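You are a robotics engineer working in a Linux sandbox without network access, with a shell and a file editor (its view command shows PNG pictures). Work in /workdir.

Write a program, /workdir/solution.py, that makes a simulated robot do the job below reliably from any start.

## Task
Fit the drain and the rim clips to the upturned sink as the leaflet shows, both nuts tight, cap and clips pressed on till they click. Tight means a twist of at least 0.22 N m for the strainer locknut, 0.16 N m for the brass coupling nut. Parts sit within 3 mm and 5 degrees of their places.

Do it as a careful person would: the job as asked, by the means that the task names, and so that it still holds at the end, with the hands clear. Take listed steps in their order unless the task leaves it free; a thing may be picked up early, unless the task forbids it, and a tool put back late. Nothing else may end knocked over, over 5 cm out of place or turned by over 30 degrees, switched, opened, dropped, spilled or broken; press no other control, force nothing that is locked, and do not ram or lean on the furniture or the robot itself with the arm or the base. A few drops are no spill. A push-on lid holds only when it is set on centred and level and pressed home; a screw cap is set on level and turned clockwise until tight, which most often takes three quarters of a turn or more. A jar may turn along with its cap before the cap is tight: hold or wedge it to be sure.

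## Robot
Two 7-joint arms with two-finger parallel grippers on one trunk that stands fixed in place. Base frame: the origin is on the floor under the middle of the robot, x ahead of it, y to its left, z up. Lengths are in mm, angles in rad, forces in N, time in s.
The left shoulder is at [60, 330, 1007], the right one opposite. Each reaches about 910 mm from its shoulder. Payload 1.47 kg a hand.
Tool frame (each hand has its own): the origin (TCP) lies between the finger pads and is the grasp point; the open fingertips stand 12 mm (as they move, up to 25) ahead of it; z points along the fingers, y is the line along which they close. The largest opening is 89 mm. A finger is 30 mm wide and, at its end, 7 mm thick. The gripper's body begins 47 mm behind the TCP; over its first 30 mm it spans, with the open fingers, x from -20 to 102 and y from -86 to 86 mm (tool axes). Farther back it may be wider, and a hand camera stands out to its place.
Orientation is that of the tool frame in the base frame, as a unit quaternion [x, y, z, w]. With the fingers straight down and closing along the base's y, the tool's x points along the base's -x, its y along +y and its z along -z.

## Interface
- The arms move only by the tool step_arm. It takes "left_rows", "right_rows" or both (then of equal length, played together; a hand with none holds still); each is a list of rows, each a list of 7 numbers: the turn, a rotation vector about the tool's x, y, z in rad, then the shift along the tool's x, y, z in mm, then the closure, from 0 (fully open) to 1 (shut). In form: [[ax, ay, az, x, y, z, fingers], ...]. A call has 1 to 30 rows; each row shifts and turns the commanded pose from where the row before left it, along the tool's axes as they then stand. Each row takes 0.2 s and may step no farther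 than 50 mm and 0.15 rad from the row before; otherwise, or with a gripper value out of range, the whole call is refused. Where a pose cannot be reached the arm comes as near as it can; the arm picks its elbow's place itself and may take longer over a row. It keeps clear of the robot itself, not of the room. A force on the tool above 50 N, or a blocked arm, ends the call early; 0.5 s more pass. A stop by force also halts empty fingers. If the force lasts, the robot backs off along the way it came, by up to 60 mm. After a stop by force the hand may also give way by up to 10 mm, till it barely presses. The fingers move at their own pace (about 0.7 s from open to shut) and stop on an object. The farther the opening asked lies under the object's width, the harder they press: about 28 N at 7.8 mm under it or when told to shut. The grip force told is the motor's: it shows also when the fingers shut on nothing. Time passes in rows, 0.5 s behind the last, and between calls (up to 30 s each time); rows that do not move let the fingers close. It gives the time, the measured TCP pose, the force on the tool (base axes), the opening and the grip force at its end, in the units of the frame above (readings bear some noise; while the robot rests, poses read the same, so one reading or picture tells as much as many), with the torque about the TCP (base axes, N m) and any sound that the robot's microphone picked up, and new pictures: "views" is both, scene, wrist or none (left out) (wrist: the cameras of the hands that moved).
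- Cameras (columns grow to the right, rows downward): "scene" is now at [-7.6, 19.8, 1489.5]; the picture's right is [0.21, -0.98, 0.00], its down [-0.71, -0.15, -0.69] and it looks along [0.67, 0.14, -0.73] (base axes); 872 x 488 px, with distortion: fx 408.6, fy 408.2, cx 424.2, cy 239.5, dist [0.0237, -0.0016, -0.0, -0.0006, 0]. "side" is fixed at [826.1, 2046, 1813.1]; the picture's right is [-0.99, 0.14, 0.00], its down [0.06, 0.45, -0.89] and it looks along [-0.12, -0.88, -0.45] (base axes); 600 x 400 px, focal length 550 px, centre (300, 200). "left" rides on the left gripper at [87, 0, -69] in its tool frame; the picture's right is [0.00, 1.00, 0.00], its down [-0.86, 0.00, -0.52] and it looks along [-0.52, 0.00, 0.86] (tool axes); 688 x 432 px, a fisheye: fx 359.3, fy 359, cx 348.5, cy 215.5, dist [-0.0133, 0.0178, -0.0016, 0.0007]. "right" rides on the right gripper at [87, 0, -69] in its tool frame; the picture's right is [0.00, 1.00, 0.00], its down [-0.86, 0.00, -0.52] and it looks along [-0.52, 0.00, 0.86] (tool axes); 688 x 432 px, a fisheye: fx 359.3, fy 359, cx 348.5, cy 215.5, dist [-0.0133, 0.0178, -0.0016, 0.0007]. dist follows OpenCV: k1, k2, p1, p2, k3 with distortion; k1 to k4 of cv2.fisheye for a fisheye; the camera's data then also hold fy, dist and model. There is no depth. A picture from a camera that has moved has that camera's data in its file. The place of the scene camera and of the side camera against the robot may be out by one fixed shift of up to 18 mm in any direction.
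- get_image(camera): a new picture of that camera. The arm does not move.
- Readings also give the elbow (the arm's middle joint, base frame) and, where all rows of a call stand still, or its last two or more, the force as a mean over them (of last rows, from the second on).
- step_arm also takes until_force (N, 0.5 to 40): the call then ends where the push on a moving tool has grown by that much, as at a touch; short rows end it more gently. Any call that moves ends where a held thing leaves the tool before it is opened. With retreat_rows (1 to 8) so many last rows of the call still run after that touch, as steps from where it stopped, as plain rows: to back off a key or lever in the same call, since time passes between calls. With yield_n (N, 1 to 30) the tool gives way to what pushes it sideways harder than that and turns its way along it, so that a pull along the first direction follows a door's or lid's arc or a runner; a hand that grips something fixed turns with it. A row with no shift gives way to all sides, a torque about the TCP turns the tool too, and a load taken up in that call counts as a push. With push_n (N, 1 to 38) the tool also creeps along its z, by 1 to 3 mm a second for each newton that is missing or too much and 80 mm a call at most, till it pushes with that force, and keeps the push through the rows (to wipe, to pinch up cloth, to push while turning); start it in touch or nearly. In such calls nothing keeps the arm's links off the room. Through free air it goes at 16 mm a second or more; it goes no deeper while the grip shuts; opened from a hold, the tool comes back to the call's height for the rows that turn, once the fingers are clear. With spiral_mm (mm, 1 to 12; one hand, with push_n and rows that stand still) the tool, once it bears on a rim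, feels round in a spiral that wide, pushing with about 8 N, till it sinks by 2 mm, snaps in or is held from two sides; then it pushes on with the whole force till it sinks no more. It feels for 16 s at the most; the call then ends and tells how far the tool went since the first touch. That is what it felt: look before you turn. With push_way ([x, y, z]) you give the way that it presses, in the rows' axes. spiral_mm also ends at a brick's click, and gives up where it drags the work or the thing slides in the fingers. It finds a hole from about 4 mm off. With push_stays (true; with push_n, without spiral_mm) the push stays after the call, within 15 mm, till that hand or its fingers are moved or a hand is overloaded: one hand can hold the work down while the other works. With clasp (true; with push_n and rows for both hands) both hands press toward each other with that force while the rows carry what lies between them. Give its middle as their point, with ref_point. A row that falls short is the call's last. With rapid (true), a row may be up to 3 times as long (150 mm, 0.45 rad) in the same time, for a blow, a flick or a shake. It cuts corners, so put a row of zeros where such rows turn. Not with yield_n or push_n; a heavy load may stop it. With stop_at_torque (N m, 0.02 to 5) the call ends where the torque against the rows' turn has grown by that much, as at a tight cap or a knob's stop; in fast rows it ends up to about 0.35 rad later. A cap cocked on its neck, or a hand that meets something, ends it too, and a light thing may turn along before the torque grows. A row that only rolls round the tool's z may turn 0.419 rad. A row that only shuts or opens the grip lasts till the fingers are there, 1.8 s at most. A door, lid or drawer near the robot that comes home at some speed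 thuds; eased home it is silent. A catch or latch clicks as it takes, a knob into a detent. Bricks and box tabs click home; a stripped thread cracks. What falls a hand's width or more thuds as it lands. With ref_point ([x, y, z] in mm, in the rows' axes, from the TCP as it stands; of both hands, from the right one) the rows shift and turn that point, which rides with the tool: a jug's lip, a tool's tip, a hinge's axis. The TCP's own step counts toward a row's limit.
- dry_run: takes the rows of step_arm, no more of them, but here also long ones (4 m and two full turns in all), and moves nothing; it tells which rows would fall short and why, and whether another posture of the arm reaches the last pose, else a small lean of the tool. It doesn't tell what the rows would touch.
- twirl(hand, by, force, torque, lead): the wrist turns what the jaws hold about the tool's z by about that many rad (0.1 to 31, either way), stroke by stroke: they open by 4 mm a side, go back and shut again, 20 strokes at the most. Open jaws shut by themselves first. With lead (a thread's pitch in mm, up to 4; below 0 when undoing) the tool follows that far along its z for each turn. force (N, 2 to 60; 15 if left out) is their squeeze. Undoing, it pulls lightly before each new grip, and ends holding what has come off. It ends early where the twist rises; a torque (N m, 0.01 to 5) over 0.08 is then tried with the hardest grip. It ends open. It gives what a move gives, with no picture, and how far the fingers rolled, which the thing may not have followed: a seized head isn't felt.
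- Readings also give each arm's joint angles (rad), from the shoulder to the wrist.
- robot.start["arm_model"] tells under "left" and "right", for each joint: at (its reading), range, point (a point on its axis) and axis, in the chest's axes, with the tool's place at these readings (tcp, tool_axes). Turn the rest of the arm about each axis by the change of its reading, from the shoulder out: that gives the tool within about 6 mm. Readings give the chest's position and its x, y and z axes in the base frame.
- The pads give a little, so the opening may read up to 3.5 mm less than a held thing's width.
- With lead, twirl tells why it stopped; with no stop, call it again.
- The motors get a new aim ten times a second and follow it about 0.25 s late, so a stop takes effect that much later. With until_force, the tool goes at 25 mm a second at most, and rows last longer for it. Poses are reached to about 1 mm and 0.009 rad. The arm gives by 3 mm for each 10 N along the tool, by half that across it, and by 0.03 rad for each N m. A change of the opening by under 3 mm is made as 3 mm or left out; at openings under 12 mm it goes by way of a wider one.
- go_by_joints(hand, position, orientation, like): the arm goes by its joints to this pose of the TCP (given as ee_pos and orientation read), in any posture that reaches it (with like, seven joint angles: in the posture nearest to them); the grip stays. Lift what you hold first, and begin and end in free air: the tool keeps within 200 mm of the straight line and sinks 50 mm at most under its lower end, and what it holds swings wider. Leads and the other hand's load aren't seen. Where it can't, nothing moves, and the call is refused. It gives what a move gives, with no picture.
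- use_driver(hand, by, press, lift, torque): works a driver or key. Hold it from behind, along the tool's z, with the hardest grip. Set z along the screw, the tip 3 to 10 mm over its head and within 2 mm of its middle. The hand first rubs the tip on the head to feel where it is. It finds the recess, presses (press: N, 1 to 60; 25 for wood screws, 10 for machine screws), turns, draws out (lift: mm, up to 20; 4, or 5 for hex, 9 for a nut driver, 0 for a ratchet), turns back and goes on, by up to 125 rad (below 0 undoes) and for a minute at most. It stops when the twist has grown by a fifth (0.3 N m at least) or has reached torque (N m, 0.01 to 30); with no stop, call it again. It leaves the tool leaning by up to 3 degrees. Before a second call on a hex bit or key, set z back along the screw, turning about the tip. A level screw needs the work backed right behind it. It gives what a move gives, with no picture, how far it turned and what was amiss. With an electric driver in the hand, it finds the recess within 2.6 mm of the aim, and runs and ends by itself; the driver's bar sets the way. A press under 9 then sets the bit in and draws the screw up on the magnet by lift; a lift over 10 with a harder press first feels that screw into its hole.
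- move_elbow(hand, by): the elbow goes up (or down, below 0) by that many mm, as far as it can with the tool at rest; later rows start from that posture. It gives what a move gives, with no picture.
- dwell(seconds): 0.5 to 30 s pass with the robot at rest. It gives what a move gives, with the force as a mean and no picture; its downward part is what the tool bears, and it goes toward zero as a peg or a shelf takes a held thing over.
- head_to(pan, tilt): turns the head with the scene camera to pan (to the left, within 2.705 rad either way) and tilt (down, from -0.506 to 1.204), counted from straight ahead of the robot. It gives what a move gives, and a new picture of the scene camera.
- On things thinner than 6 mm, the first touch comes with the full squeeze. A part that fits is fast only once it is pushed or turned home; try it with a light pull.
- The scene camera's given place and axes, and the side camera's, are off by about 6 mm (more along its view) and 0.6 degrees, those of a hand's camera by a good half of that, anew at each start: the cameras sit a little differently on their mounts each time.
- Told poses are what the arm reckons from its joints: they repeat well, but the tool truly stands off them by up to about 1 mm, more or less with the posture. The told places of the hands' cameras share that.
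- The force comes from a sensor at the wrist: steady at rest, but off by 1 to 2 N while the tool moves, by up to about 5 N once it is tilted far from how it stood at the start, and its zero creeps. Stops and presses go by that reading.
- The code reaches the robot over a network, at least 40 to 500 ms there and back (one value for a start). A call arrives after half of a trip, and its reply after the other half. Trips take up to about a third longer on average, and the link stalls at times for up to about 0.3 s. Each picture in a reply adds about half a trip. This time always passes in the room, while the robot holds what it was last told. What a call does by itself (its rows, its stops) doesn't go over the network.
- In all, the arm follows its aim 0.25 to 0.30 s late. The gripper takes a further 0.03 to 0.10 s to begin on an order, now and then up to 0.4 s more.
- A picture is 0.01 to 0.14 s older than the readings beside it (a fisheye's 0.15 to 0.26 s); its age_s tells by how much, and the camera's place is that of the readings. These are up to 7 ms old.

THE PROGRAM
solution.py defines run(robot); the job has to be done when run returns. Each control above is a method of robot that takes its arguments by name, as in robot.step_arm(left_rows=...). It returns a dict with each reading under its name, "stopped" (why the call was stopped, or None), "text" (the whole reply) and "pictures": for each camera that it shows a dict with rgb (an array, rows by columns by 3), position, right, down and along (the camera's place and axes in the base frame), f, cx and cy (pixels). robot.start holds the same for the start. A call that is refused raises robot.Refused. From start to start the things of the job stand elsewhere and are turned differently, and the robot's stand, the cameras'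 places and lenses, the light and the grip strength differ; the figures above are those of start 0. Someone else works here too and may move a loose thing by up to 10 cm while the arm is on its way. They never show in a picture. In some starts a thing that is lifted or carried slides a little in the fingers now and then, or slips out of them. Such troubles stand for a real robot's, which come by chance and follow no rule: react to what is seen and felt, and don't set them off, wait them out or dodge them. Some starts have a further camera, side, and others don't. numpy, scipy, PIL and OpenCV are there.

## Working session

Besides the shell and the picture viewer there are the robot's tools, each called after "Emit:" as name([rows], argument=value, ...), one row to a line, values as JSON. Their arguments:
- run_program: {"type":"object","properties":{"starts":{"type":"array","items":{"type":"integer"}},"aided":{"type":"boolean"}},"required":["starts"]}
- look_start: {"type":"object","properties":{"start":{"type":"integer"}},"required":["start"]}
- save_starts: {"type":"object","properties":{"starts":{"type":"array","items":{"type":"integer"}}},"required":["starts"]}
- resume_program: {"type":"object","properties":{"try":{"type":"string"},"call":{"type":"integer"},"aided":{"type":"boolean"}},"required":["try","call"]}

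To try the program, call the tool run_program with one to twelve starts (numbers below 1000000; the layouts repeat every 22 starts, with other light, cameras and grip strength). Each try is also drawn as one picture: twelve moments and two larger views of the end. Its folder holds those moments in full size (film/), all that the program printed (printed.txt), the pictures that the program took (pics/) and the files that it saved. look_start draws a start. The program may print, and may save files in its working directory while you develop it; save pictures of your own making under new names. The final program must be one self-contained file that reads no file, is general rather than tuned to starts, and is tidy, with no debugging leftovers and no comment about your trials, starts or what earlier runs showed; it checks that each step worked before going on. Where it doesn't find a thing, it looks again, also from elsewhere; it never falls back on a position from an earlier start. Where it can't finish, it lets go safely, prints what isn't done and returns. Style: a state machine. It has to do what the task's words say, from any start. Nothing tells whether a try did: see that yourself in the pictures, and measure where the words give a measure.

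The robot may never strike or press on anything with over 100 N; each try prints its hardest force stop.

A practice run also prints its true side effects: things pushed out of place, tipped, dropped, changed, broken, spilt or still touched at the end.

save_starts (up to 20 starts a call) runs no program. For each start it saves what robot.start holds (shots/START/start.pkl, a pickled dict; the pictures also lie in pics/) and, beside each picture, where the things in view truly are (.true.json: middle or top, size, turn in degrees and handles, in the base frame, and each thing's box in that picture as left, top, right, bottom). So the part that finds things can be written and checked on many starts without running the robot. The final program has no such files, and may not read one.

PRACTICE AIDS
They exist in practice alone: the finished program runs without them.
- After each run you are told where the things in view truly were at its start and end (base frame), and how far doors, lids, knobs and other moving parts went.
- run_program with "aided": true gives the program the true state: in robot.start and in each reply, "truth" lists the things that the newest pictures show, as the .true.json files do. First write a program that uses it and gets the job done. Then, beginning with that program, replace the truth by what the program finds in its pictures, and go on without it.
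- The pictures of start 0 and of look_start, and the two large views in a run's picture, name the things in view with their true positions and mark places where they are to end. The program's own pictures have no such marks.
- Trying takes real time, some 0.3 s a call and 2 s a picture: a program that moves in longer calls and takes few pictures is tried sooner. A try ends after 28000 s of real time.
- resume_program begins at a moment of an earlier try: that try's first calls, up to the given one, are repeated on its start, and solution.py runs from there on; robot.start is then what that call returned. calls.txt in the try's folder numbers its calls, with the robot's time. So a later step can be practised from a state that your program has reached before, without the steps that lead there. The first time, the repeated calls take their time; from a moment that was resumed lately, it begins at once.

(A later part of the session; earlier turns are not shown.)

```bash
cd /workdir && ls . src dev runs && cat src/s1.py
```

```text
.:
__pycache__
dev
pics
runs
shots
solution.py
src
start0
tools_list.py

dev:
base.py
e1.py
e2.py
e3.py
e4.py
e5.py
e6.py
e7.py
e8.py
e9.py
geo.py
hooks.py
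layouts.py
lib.py
m0.pkl
mk.sh
mont.py
mounts.pkl
pr.sh
show.py
smoke.py

runs:
003_start0
004_start0
005_start0
006_start0
007_start0
007_start1
007_start7
008_start0
008_start1
008_start15
008_start7
009_start0
009_start1
009_start15
009_start2
009_start3
009_start4
009_start7
010_start0
010_start1
010_start13
010_start15
010_start18
010_start2
010_start21
010_start3
010_start4
010_start5
010_start7
010_start8
011_start8
012_start0
013_start0
013_start1
013_start13
013_start18
013_start3
013_start5
013_start7
013_start8

src:
s1.py
s2.py
s3.py
s4.py
s5.py
"""Fits the drain and the rim clips to an upturned sink, in the leaflet's order.

Parts are found by fitting their outlines to the pictures of the hand cameras.
A state machine (class Job) fetches each one, sets it on, fastens and checks it.
Lengths are in mm, forces in N, angles in rad unless a name or a note says degrees.
"""
from dataclasses import dataclass, field
from functools import lru_cache
from itertools import product

import cv2
import numpy as np
from numpy.lib.stride_tricks import sliding_window_view
from scipy.ndimage import gaussian_filter1d, maximum_filter1d
from scipy.spatial.transform import Rotation

X, Y, Z = np.eye(3)
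DEG = np.pi / 180


# ---------------------------------------------------------------- poses

def turn(vector):
    """The rotation matrix of a rotation vector."""
    return cv2.Rodrigues(np.asarray(vector, float))[0]


def turn_of(matrix):
    return Rotation.from_matrix(matrix[:3, :3]).as_rotvec()


def pose(place=(0, 0, 0), axes=None):
    result = np.eye(4)
    result[:3, 3] = place
    if axes is not None:
        result[:3, :3] = axes
    return result


def inverse(at):
    return pose(-at[:3, :3].T @ at[:3, 3], at[:3, :3].T)


def apply(at, points):
    return np.asarray(points, float) @ at[:3, :3].T + at[:3, 3]


def shifted(at, by):
    return pose(at[:3, 3] + by, at[:3, :3])


def turned(at, vector, pivot):
    spin = turn(vector)
    return pose(pivot + spin @ (at[:3, 3] - pivot), spin @ at[:3, :3])


def length(vector):
    return float(np.linalg.norm(vector))


def unit(vectors):
    return vectors / (np.linalg.norm(vectors, axis=-1, keepdims=True) + 1e-9)


def wrap(angle):
    return (angle + np.pi) % (2 * np.pi) - np.pi


def slant(at):
    """The angle between a pose's z and the vertical."""
    return float(np.arccos(np.clip(at[2, 2], -1, 1)))


def tool_axes(heading, tilt, lean=0.0):
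    """Fingers down and the camera toward heading; tilt raises the fingers that way."""
    return turn(heading * Z) @ turn(lean * X) @ turn(-tilt * Y) @ np.diag([1.0, -1.0, -1.0])


def tool_angles(at):
    """The heading, tilt and lean that tool_axes takes."""
    heading, lean = np.arctan2(at[0, 1], -at[1, 1]), np.arcsin(np.clip(-at[2, 1], -1, 1))
    fingers = (turn(heading * Z) @ turn(lean * X)).T @ at[:3, 2]
    return np.array([heading, np.arctan2(fingers[0], -fingers[2]), lean])


# ---------------------------------------------------------------- solids

GRAZE = 0.15    # a line of sight that cuts a solid by less than this still passes


def spaced(low, high, step):
    return np.linspace(low, high, int(np.ceil((high - low) / step)) + 1)


def span(eye, rays, low, high):
    """Where rays enter and leave a slab, as shares of their length."""
    rays = np.where(np.abs(rays) < 1e-9, 1e-9, rays)
    first, second = (low + GRAZE - eye) / rays, (high - GRAZE - eye) / rays
    return np.minimum(first, second), np.maximum(first, second)


class Box:
    def __init__(self, low, high, rounded=0.0):
        self.low, self.high = np.minimum(low, high) * 1.0, np.maximum(low, high) * 1.0
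        self.rounded = rounded

    def distance(self, points):
        out = np.maximum(self.low - points, points - self.high) + self.rounded
        return (np.linalg.norm(np.maximum(out, 0), axis=-1)
                + np.minimum(out.max(-1), 0) - self.rounded)

    def hides(self, eye, points):
        enter, leave = span(eye, points - eye, self.low, self.high)
        return np.maximum(enter.max(-1), 0) < np.minimum(leave.min(-1), 1)

    def roof(self, points):
        inside = ((points[..., :2] >= self.low[:2]) & (points[..., :2] <= self.high[:2])).all(-1)
        return np.where(inside, self.high[2], -BOARD_THICK)

    def skin(self, step):
        axes = [spaced(low, high, step) for low, high in zip(self.low, self.high)]
        grid = np.stack(np.meshgrid(*axes), -1).reshape(-1, 3)
        return grid[((grid == self.low) | (grid == self.high)).any(1)]

    def edges(self, step):
        corners = [np.array(c) for c in product(*zip(self.low, self.high))]
        return [line(a, b, step) for a, b in product(corners, corners)
                if (a != b).sum() == 1 and (a <= b).all()]


class Tube:
    """A ring or, with no bore, a cylinder about z."""

    def __init__(self, bore, radius, foot, top):
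        self.bore, self.radius, self.foot, self.top = bore, radius, foot, top

    def distance(self, points):
        r = np.hypot(points[..., 0], points[..., 1])
        across = np.maximum(r - self.radius, self.bore - r) if self.bore else r - self.radius
        along = np.maximum(self.foot - points[..., 2], points[..., 2] - self.top)
        return (np.hypot(np.maximum(across, 0), np.maximum(along, 0))
                + np.minimum(np.maximum(across, along), 0))

    def hides(self, eye, points):
        rays = points - eye
        enter, leave = span(eye[2], rays[:, 2], self.foot, self.top)
        enter, leave, flat = np.maximum(enter, 0), np.minimum(leave, 1), rays[:, :2]
        nearest = np.clip(-(flat @ eye[:2]) / ((flat ** 2).sum(1) + 1e-9), enter, leave)
        r = np.linalg.norm(eye[:2] + np.stack([nearest, enter, leave])[..., None] * flat, axis=-1)
        return (enter < leave) & (r[0] < self.radius - GRAZE) & (r.max(0) > self.bore + GRAZE)

    def roof(self, points):
        return np.where(np.hypot(points[..., 0], points[..., 1]) <= self.radius, self.top, -BOARD_THICK)

    def skin(self, step):
        return np.concatenate([circle(self.radius, z, step)[:, :3]
                               for z in spaced(self.foot, self.top, step)])

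    def flanks(self, eye, step):
        """The two lines along which the side is seen edge on."""
        half = np.arccos(min(1.0, self.radius / (length(eye[:2]) + 1e-9)))
        angles = np.arctan2(eye[1], eye[0]) + np.array([-half, half]) if half else []
        feet = [self.radius * np.array([np.cos(a), np.sin(a), 0]) for a in angles]
        return [line(f + self.foot * Z, f + self.top * Z, step) for f in feet]


def line(start, end, step):
    """Outline points are rows of a place and a tangent."""
    start, way = np.asarray(start, float), np.subtract(end, start)
    count = max(1, round(length(way) / step))
    shares = (np.arange(count)[:, None] + 0.5) / count
    return np.hstack([start + shares * way, np.tile(unit(way), (count, 1))])


def circle(radius, z, step):
    count = 4 * max(2, round(np.pi * radius / step / 2))
    angle = np.arange(count) * 2 * np.pi / count
    cos, sin, zero = np.cos(angle), np.sin(angle), 0 * angle
    return np.stack([radius * cos, radius * sin, zero + z, -sin, cos, zero], 1)


class Shape:
    """Solids, the edges that show in a picture, and points of a known colour."""

    def __init__(self, solids, edges=(), flanked=(), colours=None):
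        self.solids, self.edges, self.flanked = list(solids), list(edges), list(flanked)
        self.colours = colours or {}

    def distance(self, points):
        return np.min([solid.distance(points) for solid in self.solids], axis=0)

    def hides(self, eye, points):
        return np.any([solid.hides(eye, points) for solid in self.solids], axis=0)

    def outline(self, eye):
        flanks = [side for tube in self.flanked for side in tube.flanks(eye, 2.5)]
        return np.concatenate(self.edges + flanks)


# ---------------------------------------------------------------- the gripper

WIDEST = 88.8
CAMERA_PLACE = np.array([86.6, 0.0, -69.4])
CAMERA_AXES = np.array([[0, 1, 0], [-0.8566, 0, -0.516], [-0.516, 0, 0.8566]]).T
PAD_HALF, PAD_THICK, PAD_LONG = 15.0, 7.7, 26.0


def tip_of(gap):
    """How far the fingertips stand ahead of the TCP at an opening."""
    return float(np.sqrt(55 ** 2 - (gap / 2 - 8.3) ** 2) - 29.8)


def finger_boxes(gap):
    tip, inner = tip_of(gap), gap / 2
    return [Box([-PAD_HALF, side * inner, tip - back], [PAD_HALF, side * (inner + thick), tip - front])
            for side in (1, -1) for thick, front, back in ((PAD_THICK, 0, 18), (14, 18, 40))]


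def link_boxes(gap):
    return [Box([-16, side * min(gap / 2, 20), -47], [16, side * (gap / 2 + 33), tip_of(gap) - 40])
            for side in (1, -1)]


@lru_cache(maxsize=None)
def gripper_points(gap):
    """Points on the fingers and their links, and on the body and the wrist, in the tool frame."""
    half = gap / 2 + 41
    fingers = [box.skin(5) for box in finger_boxes(gap)] + [box.skin(10) for box in link_boxes(gap)]
    body = [Box([-20, -half, -77], [40, half, -47]).skin(20), Box([40, -35, -95], [102, 35, -47]).skin(20),
            Tube(0, 52, -260, -77).skin(30)]
    return np.concatenate(fingers), np.concatenate(body)


def finger_outline(gap):
    """The edges of the fingertips that stand out against the room."""
    tip, half, edges = tip_of(gap) - 1.1, 14.77, []
    for side in (1, -1):
        inner, outer = side * (gap / 2 + 0.29), side * (gap / 2 + 7.91)
        for start, end, step in (([-half, inner, tip - 28], [-half, inner, tip - 4], 2),
                                 ([4 - half, inner, tip], [half - 4, inner, tip], 2),
                                 ([half, inner + 2 * side, tip], [half, outer - side, tip], 1),
                                 ([half, outer, tip - 2], [half, outer, tip - 10], 1.4)):
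            edges.append(line(start, end, step) * [1, 1, 1, side, side, side])
    return np.concatenate(edges)


# ---------------------------------------------------------------- the kit

# Heights are counted from the board's top, places from the middle of the sink.
BOARD_TOP, BOARD_THICK, BOARD_HALF = 752.0, 12.0, (165.0, 430.0)
FLANGE_HALF, FLANGE_TOP, BASIN_TOP = 147.0, 3.0, 100.0
THREAD_TOP, SEAT, DRAIN_TOP = 123.0, 142.0, 145.0
MOUTH = [(15.9, SEAT + 0.6), (21, DRAIN_TOP), (23, DRAIN_TOP)]    # radius and height of its rims
TABS = [np.array([x, y, FLANGE_TOP]) for y in (-135.0, 135.0) for x in (60.0, -60.0)]


def tab_box(place):
    return Box(place - [16, 1.5, 0], place + [16, 1.5, 12])


def bench_shape():
    """The bench, the board, its rails for the rings and its brackets for the sink."""
    solids = [Box([-190, -800, -60], [500, 640, -BOARD_THICK]),
              Box([-BOARD_HALF[0], -BOARD_HALF[1], -60], [*BOARD_HALF, 0])]
    for (x, y, half), side in product(((-120, 215, 33), (-120, 307, 33), (-25, 215, 33),
                                       (-25, 307, 25)), (12, -12)):
        solids.append(Box([x - half, y + side - 3, -20], [x + half, y + side + 3, 8]))
    for corner in product((1, -1), (1, -1), (1,)):
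        solids += [Box(np.multiply(corner, low), np.multiply(corner, [160, 160, 10]))
                   for low in ([150, 118, -20], [118, 150, -20])]
    return Shape(solids)


def sink_shape():
    half, top = FLANGE_HALF, FLANGE_TOP
    drain = [Tube(16, 25.3, BASIN_TOP - 20, THREAD_TOP), Tube(15.9, 23, THREAD_TOP - 5, SEAT),
             Tube(21, 23, SEAT - 5, DRAIN_TOP)]
    solids = [Box([-half, -half, -20], [half, half, top]),
              Box([-110, -110, -40], [110, 110, BASIN_TOP], 14)] + drain + [tab_box(t) for t in TABS]
    corners = [np.array([x, y, top]) for x, y in ((half, half), (-half, half),
                                                  (-half, -half), (half, -half))]
    rim = [line(a + 0.1 * (b - a), b + 0.1 * (a - b), 4)
           for a, b in zip(corners, corners[1:] + corners[:1])]
    mouth = [circle(radius, z, 2) for radius, z in MOUTH]
    return Shape(solids, rim + mouth, colours={"dim": circle(10, SEAT + 1, 3)[:, :3]})


BENCH, SINK = bench_shape(), sink_shape()
GRID = np.stack(np.meshgrid(np.arange(-200, 201), np.arange(-450, 451), indexing="ij"), -1)
ROOF = BOARD_TOP + np.max([solid.roof(GRID) for solid in BENCH.solids + SINK.solids], axis=0)
GROUND = np.dstack([cv2.erode(ROOF, np.ones((5, 5))), cv2.dilate(ROOF, np.ones((3, 3)))])
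LEAFLET = Shape([Box([235, -260, -20], [400, 260, 260])])


def round_shape(tubes, circles, colours, flanked=None):
    """colours names, for each colour, circles that lie in faces of that colour."""
    patches = {name: np.concatenate([circle(r, z, 7)[:, :3] for r, z in rings])
               for name, rings in colours.items()}
    return Shape(tubes, [circle(r, z, 2.5) for r, z in circles],
                 tubes if flanked is None else flanked, patches)


def ring_shape(bore, radius, height, colour):
    middle = (bore + radius) / 2
    faces = [(middle, 0), (middle, height), (bore, height / 2), (radius, height / 2)]
    return round_shape([Tube(bore, radius, 0, height)], product((bore, radius), (0, height)),
                       {colour: faces})


def clip_shape():
    body = Box([-13.9, -6.5, 0], [13.9, 6.5, 25.8])
    shank, head = Tube(0, 2.5, 25.8, 39), Tube(0, 3.7, 39, 42)
    faces = body.skin(5)
    faces = faces[((faces == body.low) | (faces == body.high)).sum(1) == 1]
    screw = np.concatenate([circle(2.5, z, 2)[:, :3] for z in (30, 34, head.top)])
    corners = [turn(60 * k * DEG * Z) @ (4.3 * X) for k in range(7)]
    hexagon = [line(a + z * Z, b + z * Z, 1.5)
               for a, b in zip(corners, corners[1:]) for z in (head.foot, head.top)]
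    return Shape([body, shank, head], body.edges(2.5) + hexagon, [shank],
                 {"slate": faces, "steel": screw})


@dataclass(eq=False)
class Kind:
    """A kind of part: what it looks like, how it may lie, and where it belongs."""
    name: str
    shape: Shape
    hand: str                # the hand on whose side it is laid out
    home: float              # the height of its foot once it is fitted
    entry: float             # the height of its foot where it meets what it goes onto
    deep: float              # the height of its foot below which it has surely gone on
    stand_off: float         # from how far back the camera sees past it to that place
    rests: tuple = (0,)      # how far it may be tipped over when it lies loose, in degrees
    is_round: bool = True
    skin: np.ndarray = field(init=False)

    def __post_init__(self):
        self.skin = np.concatenate([solid.skin(3.5) for solid in self.shape.solids])
        self.height = self.skin[:, 2].max()
        self.radius = np.hypot(self.skin[:, 0], self.skin[:, 1]).max()
        self.middle = Z * self.height / 2
        self.reach = max(self.radius, self.height / 2)

    def spun_like(self, at, other):
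        """Of the poses that look the same as one, that which is nearest to another."""
        spins = [at @ pose(axes=turn(spin * DEG * Z)) for spin in range(0, 360, 2 if self.is_round else 180)]
        return max(spins, key=lambda spun: np.trace(spun[:3, :3].T @ other[:3, :3]))


GASKET = Kind("rubber gasket", ring_shape(26, 30, 4, "black"), "left", 100, 145, 147, 60)
FIBRE = Kind("fibre ring", ring_shape(26, 30, 2, "red"), "left", 104, 145, 120, 60)
LOCKNUT = Kind("locknut", ring_shape(25.9, 29.5, 13.5, "steel"), "left", 106, 145, 120, 60)
WASHER = Kind("flanged washer", round_shape(
    [Tube(14.4, 20.6, 0, 3), Tube(14.4, 16.6, 0, 12)],
    [(14.4, 0), (20.6, 0), (20.6, 3), (14.4, 12), (16.6, 12)],
    {"steel": [(17.5, 0), (18.6, 3), (15.5, 12), (16.6, 7)]}), "left", 142, 145, 143.3, 55, (0, 180))
TAILPIECE = Kind("tailpiece", round_shape(
    [Tube(17, 18.9, 0, 75), Tube(17, 20.5, 0, 2)],
    [(17, 0), (20.5, 0), (17, 75), (18.9, 75)],
    {"steel": [(18, 75), (18.7, 0)], "dim": [(5, 72), (11, 72), (11, 3)]}),
    "right", 146, 154, 151.5, 95, (0, 90, 180))
BRASS_NUT = Kind("coupling nut", round_shape(
    [Tube(23.8, 27.3, 0, 17), Tube(19.3, 27.3, 15, 17)],
    [(23.8, 0), (27.3, 0), (19.3, 17), (27.3, 17)],
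    {"brass": [(21.5, 17), (25, 17), (25.3, 0), (27.3, 8)]}), "right", 134, 221, 148, 65, (0, 90, 180))
CAP = Kind("cap", round_shape(
    [Tube(19.5, 22.3, 0, 17), Tube(0, 22.3, 13, 17)],
    [(19.5, 0), (22.3, 0), (22.3, 17)],
    {"orange": [(6, 17), (13, 17), (19, 17), (21, 0), (22.3, 8), (10, 13)]}),
    "right", 208, 221, 213, 65, (0, 90, 180))
CLIP = Kind("rim clip", clip_shape(), "", FLANGE_TOP, 15, 10, 42, is_round=False)
DRAIN_PARTS = [GASKET, FIBRE, LOCKNUT, WASHER, TAILPIECE, BRASS_NUT, CAP]


def landmark(kind, place):
    """The edges, in the sink's frame, of what a part goes onto at a place."""
    if kind is CLIP:
        rim = np.array([0, np.sign(place[1]) * FLANGE_HALF, FLANGE_TOP])
        return Shape([], tab_box(place).edges(2) + [line(rim - 112 * X, rim + 112 * X, 4)])
    if kind is TAILPIECE:
        rims = [(14.4, kind.entry), (16.6, kind.entry), (23, DRAIN_TOP)]
    elif kind.entry > DRAIN_TOP:
        rims = [(17, kind.entry), (18.9, kind.entry)]
    else:
        rims = MOUTH
    return Shape([], [circle(radius, z, 1.5) for radius, z in rims])
```

```bash
cd /workdir && cat src/s4.py
```

```text
# ---------------------------------------------------------------- the arms

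class Trouble(Exception):
    """A step did not go as planned."""


class Dropped(Trouble):
    """The held part has left the fingers."""


class Arm:
    """One arm: where it was told to be (aim), where it is (at), and what it holds."""

    def __init__(self, robot, hand):
        self.robot, self.hand = robot, hand
        self.side = 1 if hand == "left" else -1
        self.shoulder = np.add(robot.start["chest position"], [60, 330 * self.side, 0])
        self.closure, self.mount, self.clicks, self.parked = 0.0, None, 0, False
        self.held = None    # the part in the fingers, with its pose in the tool frame
        self.width = 0.0    # and its width between the pads
        self.read(robot.start, restart=True)

    def read(self, reply, restart=False):
        def reading(name):
            return np.array(reply[f"{self.hand}_{name}"], float)
        self.reply, self.stopped = reply, reply.get("stopped")
        self.at = pose(reading("ee_pos"), Rotation.from_quat(reading("orientation")).as_matrix())
        self.force, self.joints = reading("contact_force"), reading("joint angles")
        self.gap = float(reading("finger_gap"))
        self.clicks += any(sound in row for row in reply["text"].splitlines()
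                           if row.startswith("heard") for sound in ("snap", "click"))
        if restart or self.stopped or "commanded pose is now" in reply["text"]:
            self.aim = self.at
        if self.held and (self.gap < self.width - 5 or "left the tool" in (self.stopped or "")):
            self.held = None
            raise Dropped("it slipped out of the fingers")

    def follow(self, path, about=(0, 0, 0), **options):
        """Steps through tool poses, one a row. Tells whether it got to the end."""
        self.parked = False
        for first in range(0, len(path), 30):
            rows = []
            for goal in path[first:first + 30]:
                step = inverse(self.aim) @ goal
                rows.append([*turn_of(step).tolist(), *(apply(step, about) - about).tolist(), self.closure])
                self.aim = goal
            if any(about):
                options["ref_point"] = [float(value) for value in about]
            self.read(self.robot.step_arm(**{self.hand + "_rows": rows}, **options))
            if self.stopped:
                return False
        return True

    def move(self, goal, pace=20, **options):
        """Goes straight to a pose, by pace mm a row."""
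        way, spin = goal[:3, 3] - self.aim[:3, 3], turn_of(goal @ inverse(self.aim))
        count = int(max(length(way) / pace, length(spin) / 0.13)) + 1
        return self.follow([pose(self.aim[:3, 3] + way * share, turn(spin * share) @ self.aim[:3, :3])
                            for share in np.arange(1, count + 1) / count], **options)

    def shift(self, way, pace=20, **options):
        return self.move(shifted(self.aim, way), pace, **options)

    def bring(self, point, place):
        """Corrects the aim until a point of the tool frame stands at a place."""
        for _ in range(2):
            miss = place - apply(self.at, point)
            if length(miss) > 8:
                raise Trouble("the arm fell short")
            if length(miss[:2]) < 0.35 and abs(miss[2]) < 0.8:
                break
            self.shift(miss)

    def wait(self, rows=1, **options):
        return self.follow([self.aim] * rows, **options)

    def open_to(self, gap):
        self.closure = float(np.clip(1 - gap / WIDEST, 0, 1))

    def let_go(self, gap):
        self.held = None
        self.open_to(gap)
        self.wait()

    def look(self):
        self.wait(views="wrist")
        picture = self.reply["pictures"][self.hand]
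        if self.mount is None:
            self.mount = find_mount(View(picture, self.at, self.gap, np.zeros(6)))
        return View(picture, self.at, self.gap, self.mount)

    def press(self, force, depth):
        """Pushes straight down, steering against the arm's sideways give, and eases off again.

        Ends at the force, at the depth, or at a click. Returns the way that the aim took.
        """
        start, idle, clicks, went = self.at, self.force, self.clicks, -Z
        for _ in range(10):
            push = self.force - idle
            if push[2] > force - 1.5 or start[2, 3] - self.at[2, 3] > depth or self.clicks > clicks:
                break
            steer = 0.8 * (start - self.at)[:2, 3] + 0.3 * push[:2]
            way = np.append(np.clip(steer, -3, 3), -np.clip(force - push[2], 2, 4.5))
            went = went + way
            level = turn(0.7 * turn_of(start @ inverse(self.at)))
            if not self.move(pose(self.aim[:3, 3] + way, level @ self.aim[:3, :3])):
                break
        self.move(shifted(start, min(self.at[2, 3] - start[2, 3], 0) * Z), 12)
        return went

    def push(self, force, way):
        """Lets the tool creep along a way until it pushes with a force."""
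        self.wait(8, push_n=force, push_way=(unit(way) @ self.aim[:3, :3]).tolist())
        self.aim = self.at

    def feel(self, goal, force=4):
        """Goes gently toward a pose, as far as the first touch. Returns what is left of the way."""
        self.move(goal, 5, until_force=force)
        return length((goal - self.at)[:3, 3]) if self.stopped else 0.0

    def shut(self, width):
        """Grips something of a known width."""
        self.open_to(width - 10)
        self.wait()
        if abs(self.gap - width) > 4.5:
            raise Trouble("the fingers did not get hold of it")

    def wrist(self, tool):
        return tool[:3, 3] - 247 * tool[:3, 2] - self.shoulder

    def slack(self, tool):
        """How much farther out the arm could reach."""
        wrist = self.wrist(tool)
        along = wrist @ tool[:3, 2]
        return 648.9 - np.hypot(np.sqrt(wrist @ wrist - along ** 2) - 76, along)

    def bearing(self, place):
        return np.arctan2(*(place - self.shoulder)[1::-1])

    def twist(self, tool):
        """The tool's heading, counted from the one that leaves the wrist untwisted."""
        return wrap(tool_angles(tool)[0] - self.bearing(tool[:3, 3]))

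    def is_wound_up(self):
        return abs(self.joints[2]) > 1.3 or abs(self.joints[4]) > 2.0

    def swing_to(self, goal):
        """Goes to a pose in free air by the joints, ending in an easy posture."""
        like = [-self.side * float(self.bearing(goal[:3, 3])), 0.3, 0, 1.6, 0, 0.7, 0]
        try:
            self.read(self.robot.go_by_joints(
                hand=self.hand, position=goal[:3, 3].tolist(), like=like,
                orientation=Rotation.from_matrix(goal[:3, :3]).as_quat().tolist()))
            self.aim = goal
        except self.robot.Refused:
            self.move(goal, 40)


def outlook(target, heading, tilt, distance):
    """The tool pose that shows a target just clear of the fingertips."""
    axes = tool_axes(heading, tilt)
    sight = axes @ [-np.sin(24 * DEG), 0, np.cos(24 * DEG)]
    return pose(target - distance * sight - axes @ CAMERA_PLACE, axes)


# ---------------------------------------------------------------- planning

class Relief:
    """Height maps of what the gripper has to keep off, all of which stands on the bench."""
    CORNER = np.array([-330, -800])
    CELLS = (700, 1600)

    def __init__(self, scene, without=None):
        self.back = inverse(scene.board)
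        fixed, loose = np.full((2, *self.CELLS), BOARD_TOP - BOARD_THICK, np.float32)
        for shape, at in [(BENCH, scene.board), (LEAFLET, scene.board)] + scene.assembly():
            for solid in shape.solids:
                self.draw(fixed, apply(at, solid.skin(9)))
        for part in scene.loose:
            if part is not without:
                self.draw(loose, apply(part.at, part.kind.skin))
        self.close = np.maximum(self.widened(fixed, 1), self.widened(loose, 3))
        if without:
            self.draw(loose, apply(without.at, without.kind.skin))
        self.wide = self.widened(np.maximum(fixed, loose), 10) + 4

    def cells(self, points):
        cells = np.round(apply(self.back, points)[:, :2] - self.CORNER).astype(np.int32)
        return np.clip(cells, 0, np.subtract(self.CELLS, 1)).astype(np.int32)

    def draw(self, heights, points):
        mask = np.zeros(self.CELLS, np.uint8)
        cv2.fillConvexPoly(mask, cv2.convexHull(self.cells(points)[:, ::-1].copy()), 1)
        np.maximum(heights, points[:, 2].max(), out=heights, where=mask > 0)

    @staticmethod
    def widened(heights, by):
        return cv2.dilate(heights, cv2.getStructuringElement(cv2.MORPH_ELLIPSE, (2 * by + 1,) * 2))

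    def sunk(self, heights, points):
        return float((heights[tuple(self.cells(points).T)] - points[:, 2]).max())

    def lift(self, tool, *gaps):
        """How far the gripper, at these openings, has to be raised to touch nothing."""
        return max(self.sunk(heights, apply(tool, points)) for gap in gaps
                   for heights, points in zip((self.close, self.wide), gripper_points(round(gap))))

    def route(self, arm, goal):
        """Tool poses that lead from the arm's aim, over everything, to a goal."""
        points = [*gripper_points(round(arm.gap)), *gripper_points(round(WIDEST * (1 - arm.closure)))]
        points = np.concatenate(points + ([apply(arm.held.at, arm.held.kind.skin)] if arm.held else []))
        ends = np.array([[*at[:3, 3], arm.bearing(at[:3, 3]) + arm.twist(at), *tool_angles(at)[1:]]
                         for at in (arm.aim, goal)])
        scale = np.array([1, 1, 1, 200, 200, 200]) / (26 if arm.held else 40)
        stations = np.linspace(*ends, int(length((ends[1] - ends[0]) * scale) * 4) + 3)

        def tool(station):
            return pose(station[:3], tool_axes(*station[3:]))
        for _ in range(2):
            safe = np.array([s[2] + self.sunk(self.wide, apply(tool(s), points)) + 6 for s in stations])
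            safe = maximum_filter1d(safe, 5)
            safe = np.minimum(np.maximum.accumulate(safe), np.maximum.accumulate(safe[::-1])[::-1])
            stations[:, 2] = np.maximum(stations[:, 2], safe)
            for station in stations:
                station[:3] += unit(arm.wrist(tool(station)) * [1, 1, 0]) * min(arm.slack(tool(station)) - 3, 0)
        stations = np.vstack([ends[0], stations, ends[1]])
        steps = np.diff(stations, axis=0) * scale * [1, 1, 1.4, 1, 1, 1]
        rows = np.maximum(np.linalg.norm(steps[:, :3], axis=1),
                          np.abs(np.diff(stations[:, 3:], axis=0)).sum(1) / 0.14)
        rows = np.append(0, np.cumsum(rows + 1e-6))
        marks = np.linspace(0, rows[-1], int(rows[-1]) + 2)[1:]
        return [tool(s) for s in np.transpose([np.interp(marks, rows, column) for column in stations.T])]


@dataclass
class Grip:
    """A way to hold a part: the tool's pose in the part's frame."""
    tool: np.ndarray
    width: float
    cost: float = 0.0
    spare: float = 0.0    # how much higher it may be taken where the ground is in the way


def grip(spin, tilt, back, height, width, aside=0.0, **options):
    place = turn(spin * DEG * Z) @ [-back, aside, height]
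    return Grip(pose(place, tool_axes(spin * DEG, tilt * DEG)), width, **options)


def fitting_grips(kind):
    """The grips in which a part can be put in its place."""
    if kind is CLIP:
        return [grip(spin, 60, 23.1, 29, 28, spare=2) for spin in (90, 270)]
    ways = {
        GASKET: [dict(tilt=0, back=0, height=25.6, width=8.5, aside=s * 25.7, spare=1.5) for s in (1, -1)],
        FIBRE: [dict(tilt=0, back=0, height=tip_of(60) - 2.5, width=60, spare=3.2)],
        LOCKNUT: [dict(tilt=0, back=0, height=tip_of(59) + 2, width=59, spare=5)],
        WASHER: [dict(tilt=0, back=0, height=tip_of(33) + 4.5, width=33, spare=3)],
        TAILPIECE: [dict(tilt=60, back=11.3, height=59.5, width=38, spare=6),
                    dict(tilt=45, back=9, height=66, width=38, spare=6, cost=2)],
        BRASS_NUT: [dict(tilt=60, back=11.3, height=25.5, width=54.5, spare=3)],
        CAP: [dict(tilt=60, back=10, height=26, width=44.6, spare=3),
              dict(tilt=45, back=3, height=28.6, width=44.6, spare=3, cost=2)]}
    return [grip(spin, **way) for way in ways[kind] for spin in range(0, 360, 15)]


def carrying_grips(kind):
    """All grips that will do to move a part or to turn it over."""
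    spans = [(turn(90 * DEG * X), kind.middle, kind.height)]
    if kind is CLIP:
        spans += [(np.eye(3), 13 * Z, 14), (turn(90 * DEG * Z), 13 * Z, 28)]
    else:
        spans += [(turn(spin * DEG * Z), kind.middle, 2 * kind.radius) for spin in range(0, 180, 30)]
    grips = []
    for (axes, centre, width), flip, swing, aside in product(spans, (0, 180), range(0, 360, 15), (-9, 0, 9)):
        axes = axes @ turn(swing * DEG * Y) @ turn(flip * DEG * Z)
        reach = max(tip_of(width) - max(6, min(kind.height, kind.radius) / 2), 5)
        grips.append(Grip(pose(centre - axes @ [aside, 0, reach], axes), width, abs(aside) / 20, 4))
    return grips


def strain(arm, tool):
    """How awkward a tool pose is for an arm: infinite if it is out of reach."""
    slack, twist = min(arm.slack(tool), arm.slack(shifted(tool, 30 * Z)) + 5), abs(arm.twist(tool))
    if slack < 5 or twist > 165 * DEG:
        return np.inf
    return (twist / 1.5) ** 2 + (max(25 - slack, 0) / 12) ** 2


def approach_to(tool):
    """From where the fingers close in on a pose, with the place in the camera's sight."""
    return shifted(tool, 30 * Z - 30 * tool[:3, 2])


@dataclass
class Hold:
    """A grip on a part at some pose, as the room allows it."""
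    grip: Grip
    opening: float
    cost: float


def hold(arm, relief, grip, at, exact=False):
    """How a grip can be had on a part at a pose, or None. Unless exact, it may be taken higher."""
    tool, best = at @ grip.tool, None
    _, tilt, lean = tool_angles(tool)
    if abs(lean) > 35 * DEG or not -50 * DEG < tilt < 80 * DEG:
        return None
    cost = grip.cost + strain(arm, tool) + 3 * abs(lean)
    for play in (16, 10) if np.isfinite(cost) else ():
        opening = min(grip.width + (play if grip.width > 10 else 0.75 * play), WIDEST)
        rise = max(relief.lift(tool, opening, grip.width) + 0.2, 0)
        taken = shifted(tool, (0 if exact else rise) * Z)
        way = (approach_to(taken) - taken)[:3, 3]
        if rise <= (1.0 if exact else grip.spare) and all(
                relief.lift(shifted(taken, share * way), opening) < 0 for share in (0.2, 0.5, 1)):
            tight = max(relief.lift(shifted(taken, side * 3 * tool[:3, 1]), opening) for side in (1, -1)) > 2
            found = Hold(Grip(inverse(at) @ taken, grip.width), opening,
                         cost + rise / 3 + (16 - play) / 6 + 1.5 * tight)
            best = found if best is None or found.cost < best.cost else best
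    return best


def best_hold(arm, relief, grips, at):
    holds = [hold(arm, relief, grip, at) for grip in grips]
    return min(filter(None, holds), key=lambda found: found.cost, default=None)


def best_seat(arm, relief, kind, tool, place):
    """How a part is best turned to go onto its place, with the tool at a pose in its frame, or None.

    A clip may lean along its tab where the arm is too short otherwise.
    """
    spins, leans = (range(0, 360, 15), [0]) if kind.is_round else ((0, 180), range(0, 19, 3))
    best, least = None, np.inf
    for spin, lean in product(spins, leans):
        seat = turned(place @ pose(axes=turn(spin * DEG * Z)), -lean * DEG * place[:3, 1], place[:3, 3])
        seat = shifted(seat, (place[2, 3] - apply(seat, kind.skin)[:, 2].min()) * Z)
        cost = strain(arm, shifted(seat @ tool, (kind.deep - kind.home) * Z)) + 0.4 * lean
        if cost < least and (kind.is_round or relief.lift(shifted(seat @ tool, Z), 28, 40) < 1.5):
            best, least = seat, cost
    return best


def best_press(arm, relief, top, gap):
    """The tool pose that sets the lower edge of the fingertips on a point, or None."""
    tools = [pose(top, tool_axes(heading * DEG, tilt * DEG)) @ pose([PAD_HALF - 0.2, 0, -tip_of(gap)])
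             for heading in range(-180, 180, 10) for tilt in (30, 40, 50, 60)]
    tools.sort(key=lambda tool: strain(arm, tool) + abs(tool_angles(tool)[1] - 40 * DEG))
    return next((tool for tool in tools if np.isfinite(strain(arm, tool))
                 and relief.lift(shifted(tool, 3 * Z), gap) < 0), None)


def free_places(scene, relief, kind, near):
    """Clear, level places on the board, those near a place first."""
    places = apply(scene.board, [(x, y, 0) for x in range(-105, 60, 20) for y in range(-390, 391, 20)])
    rings = np.concatenate([circle(share * kind.reach, 0, 6)[:, :3] for share in (0.5, 1)])
    free = [p for p in places if relief.sunk(relief.wide, p + rings) < 4.5]
    free.sort(key=lambda place: length(place - near))
    return [p.middle for p in distinct([Part(kind, pose(p), -i) for i, p in enumerate(free)], 45)]


def plan_shift(scene, relief, part, carriers, fitter):
    """How to put a part where, and so, that the fitter can get a fitting grip on it.

    Returns the arm that does it, its hold and the part's new pose; or None.
    """
    kind, grips = part.kind, fitting_grips(part.kind)
    ease = apply(scene.board, [-70, 270 * fitter.side, 0])
    options = []
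    for place, axes in product(free_places(scene, relief, kind, ease)[:10], ways_to_lie(kind)):
        at = scene.settled(kind, place, axes)
        then = best_hold(fitter, relief, grips, at)
        if then:
            options.append((then.cost + slant(at) * kind.is_round, at))
    options.sort(key=lambda option: option[0])
    for arm in carriers:
        holds = [hold(arm, relief, grip, part.at) for grip in carrying_grips(kind)]
        best, least = None, np.inf
        for first in sorted(filter(None, holds), key=lambda found: found.cost)[:40]:
            for cost, at in options:
                if first.cost + cost >= least:
                    break
                for spin in range(0, 360, 30) if kind.is_round else (0,):
                    spun = at @ pose(axes=turn(spin * DEG * Z))
                    last = hold(arm, relief, first.grip, spun, exact=True)
                    if last and first.cost + cost + last.cost < least:
                        best, least = (arm, first, spun), first.cost + cost + last.cost
        if best:
            return best
    return None
```

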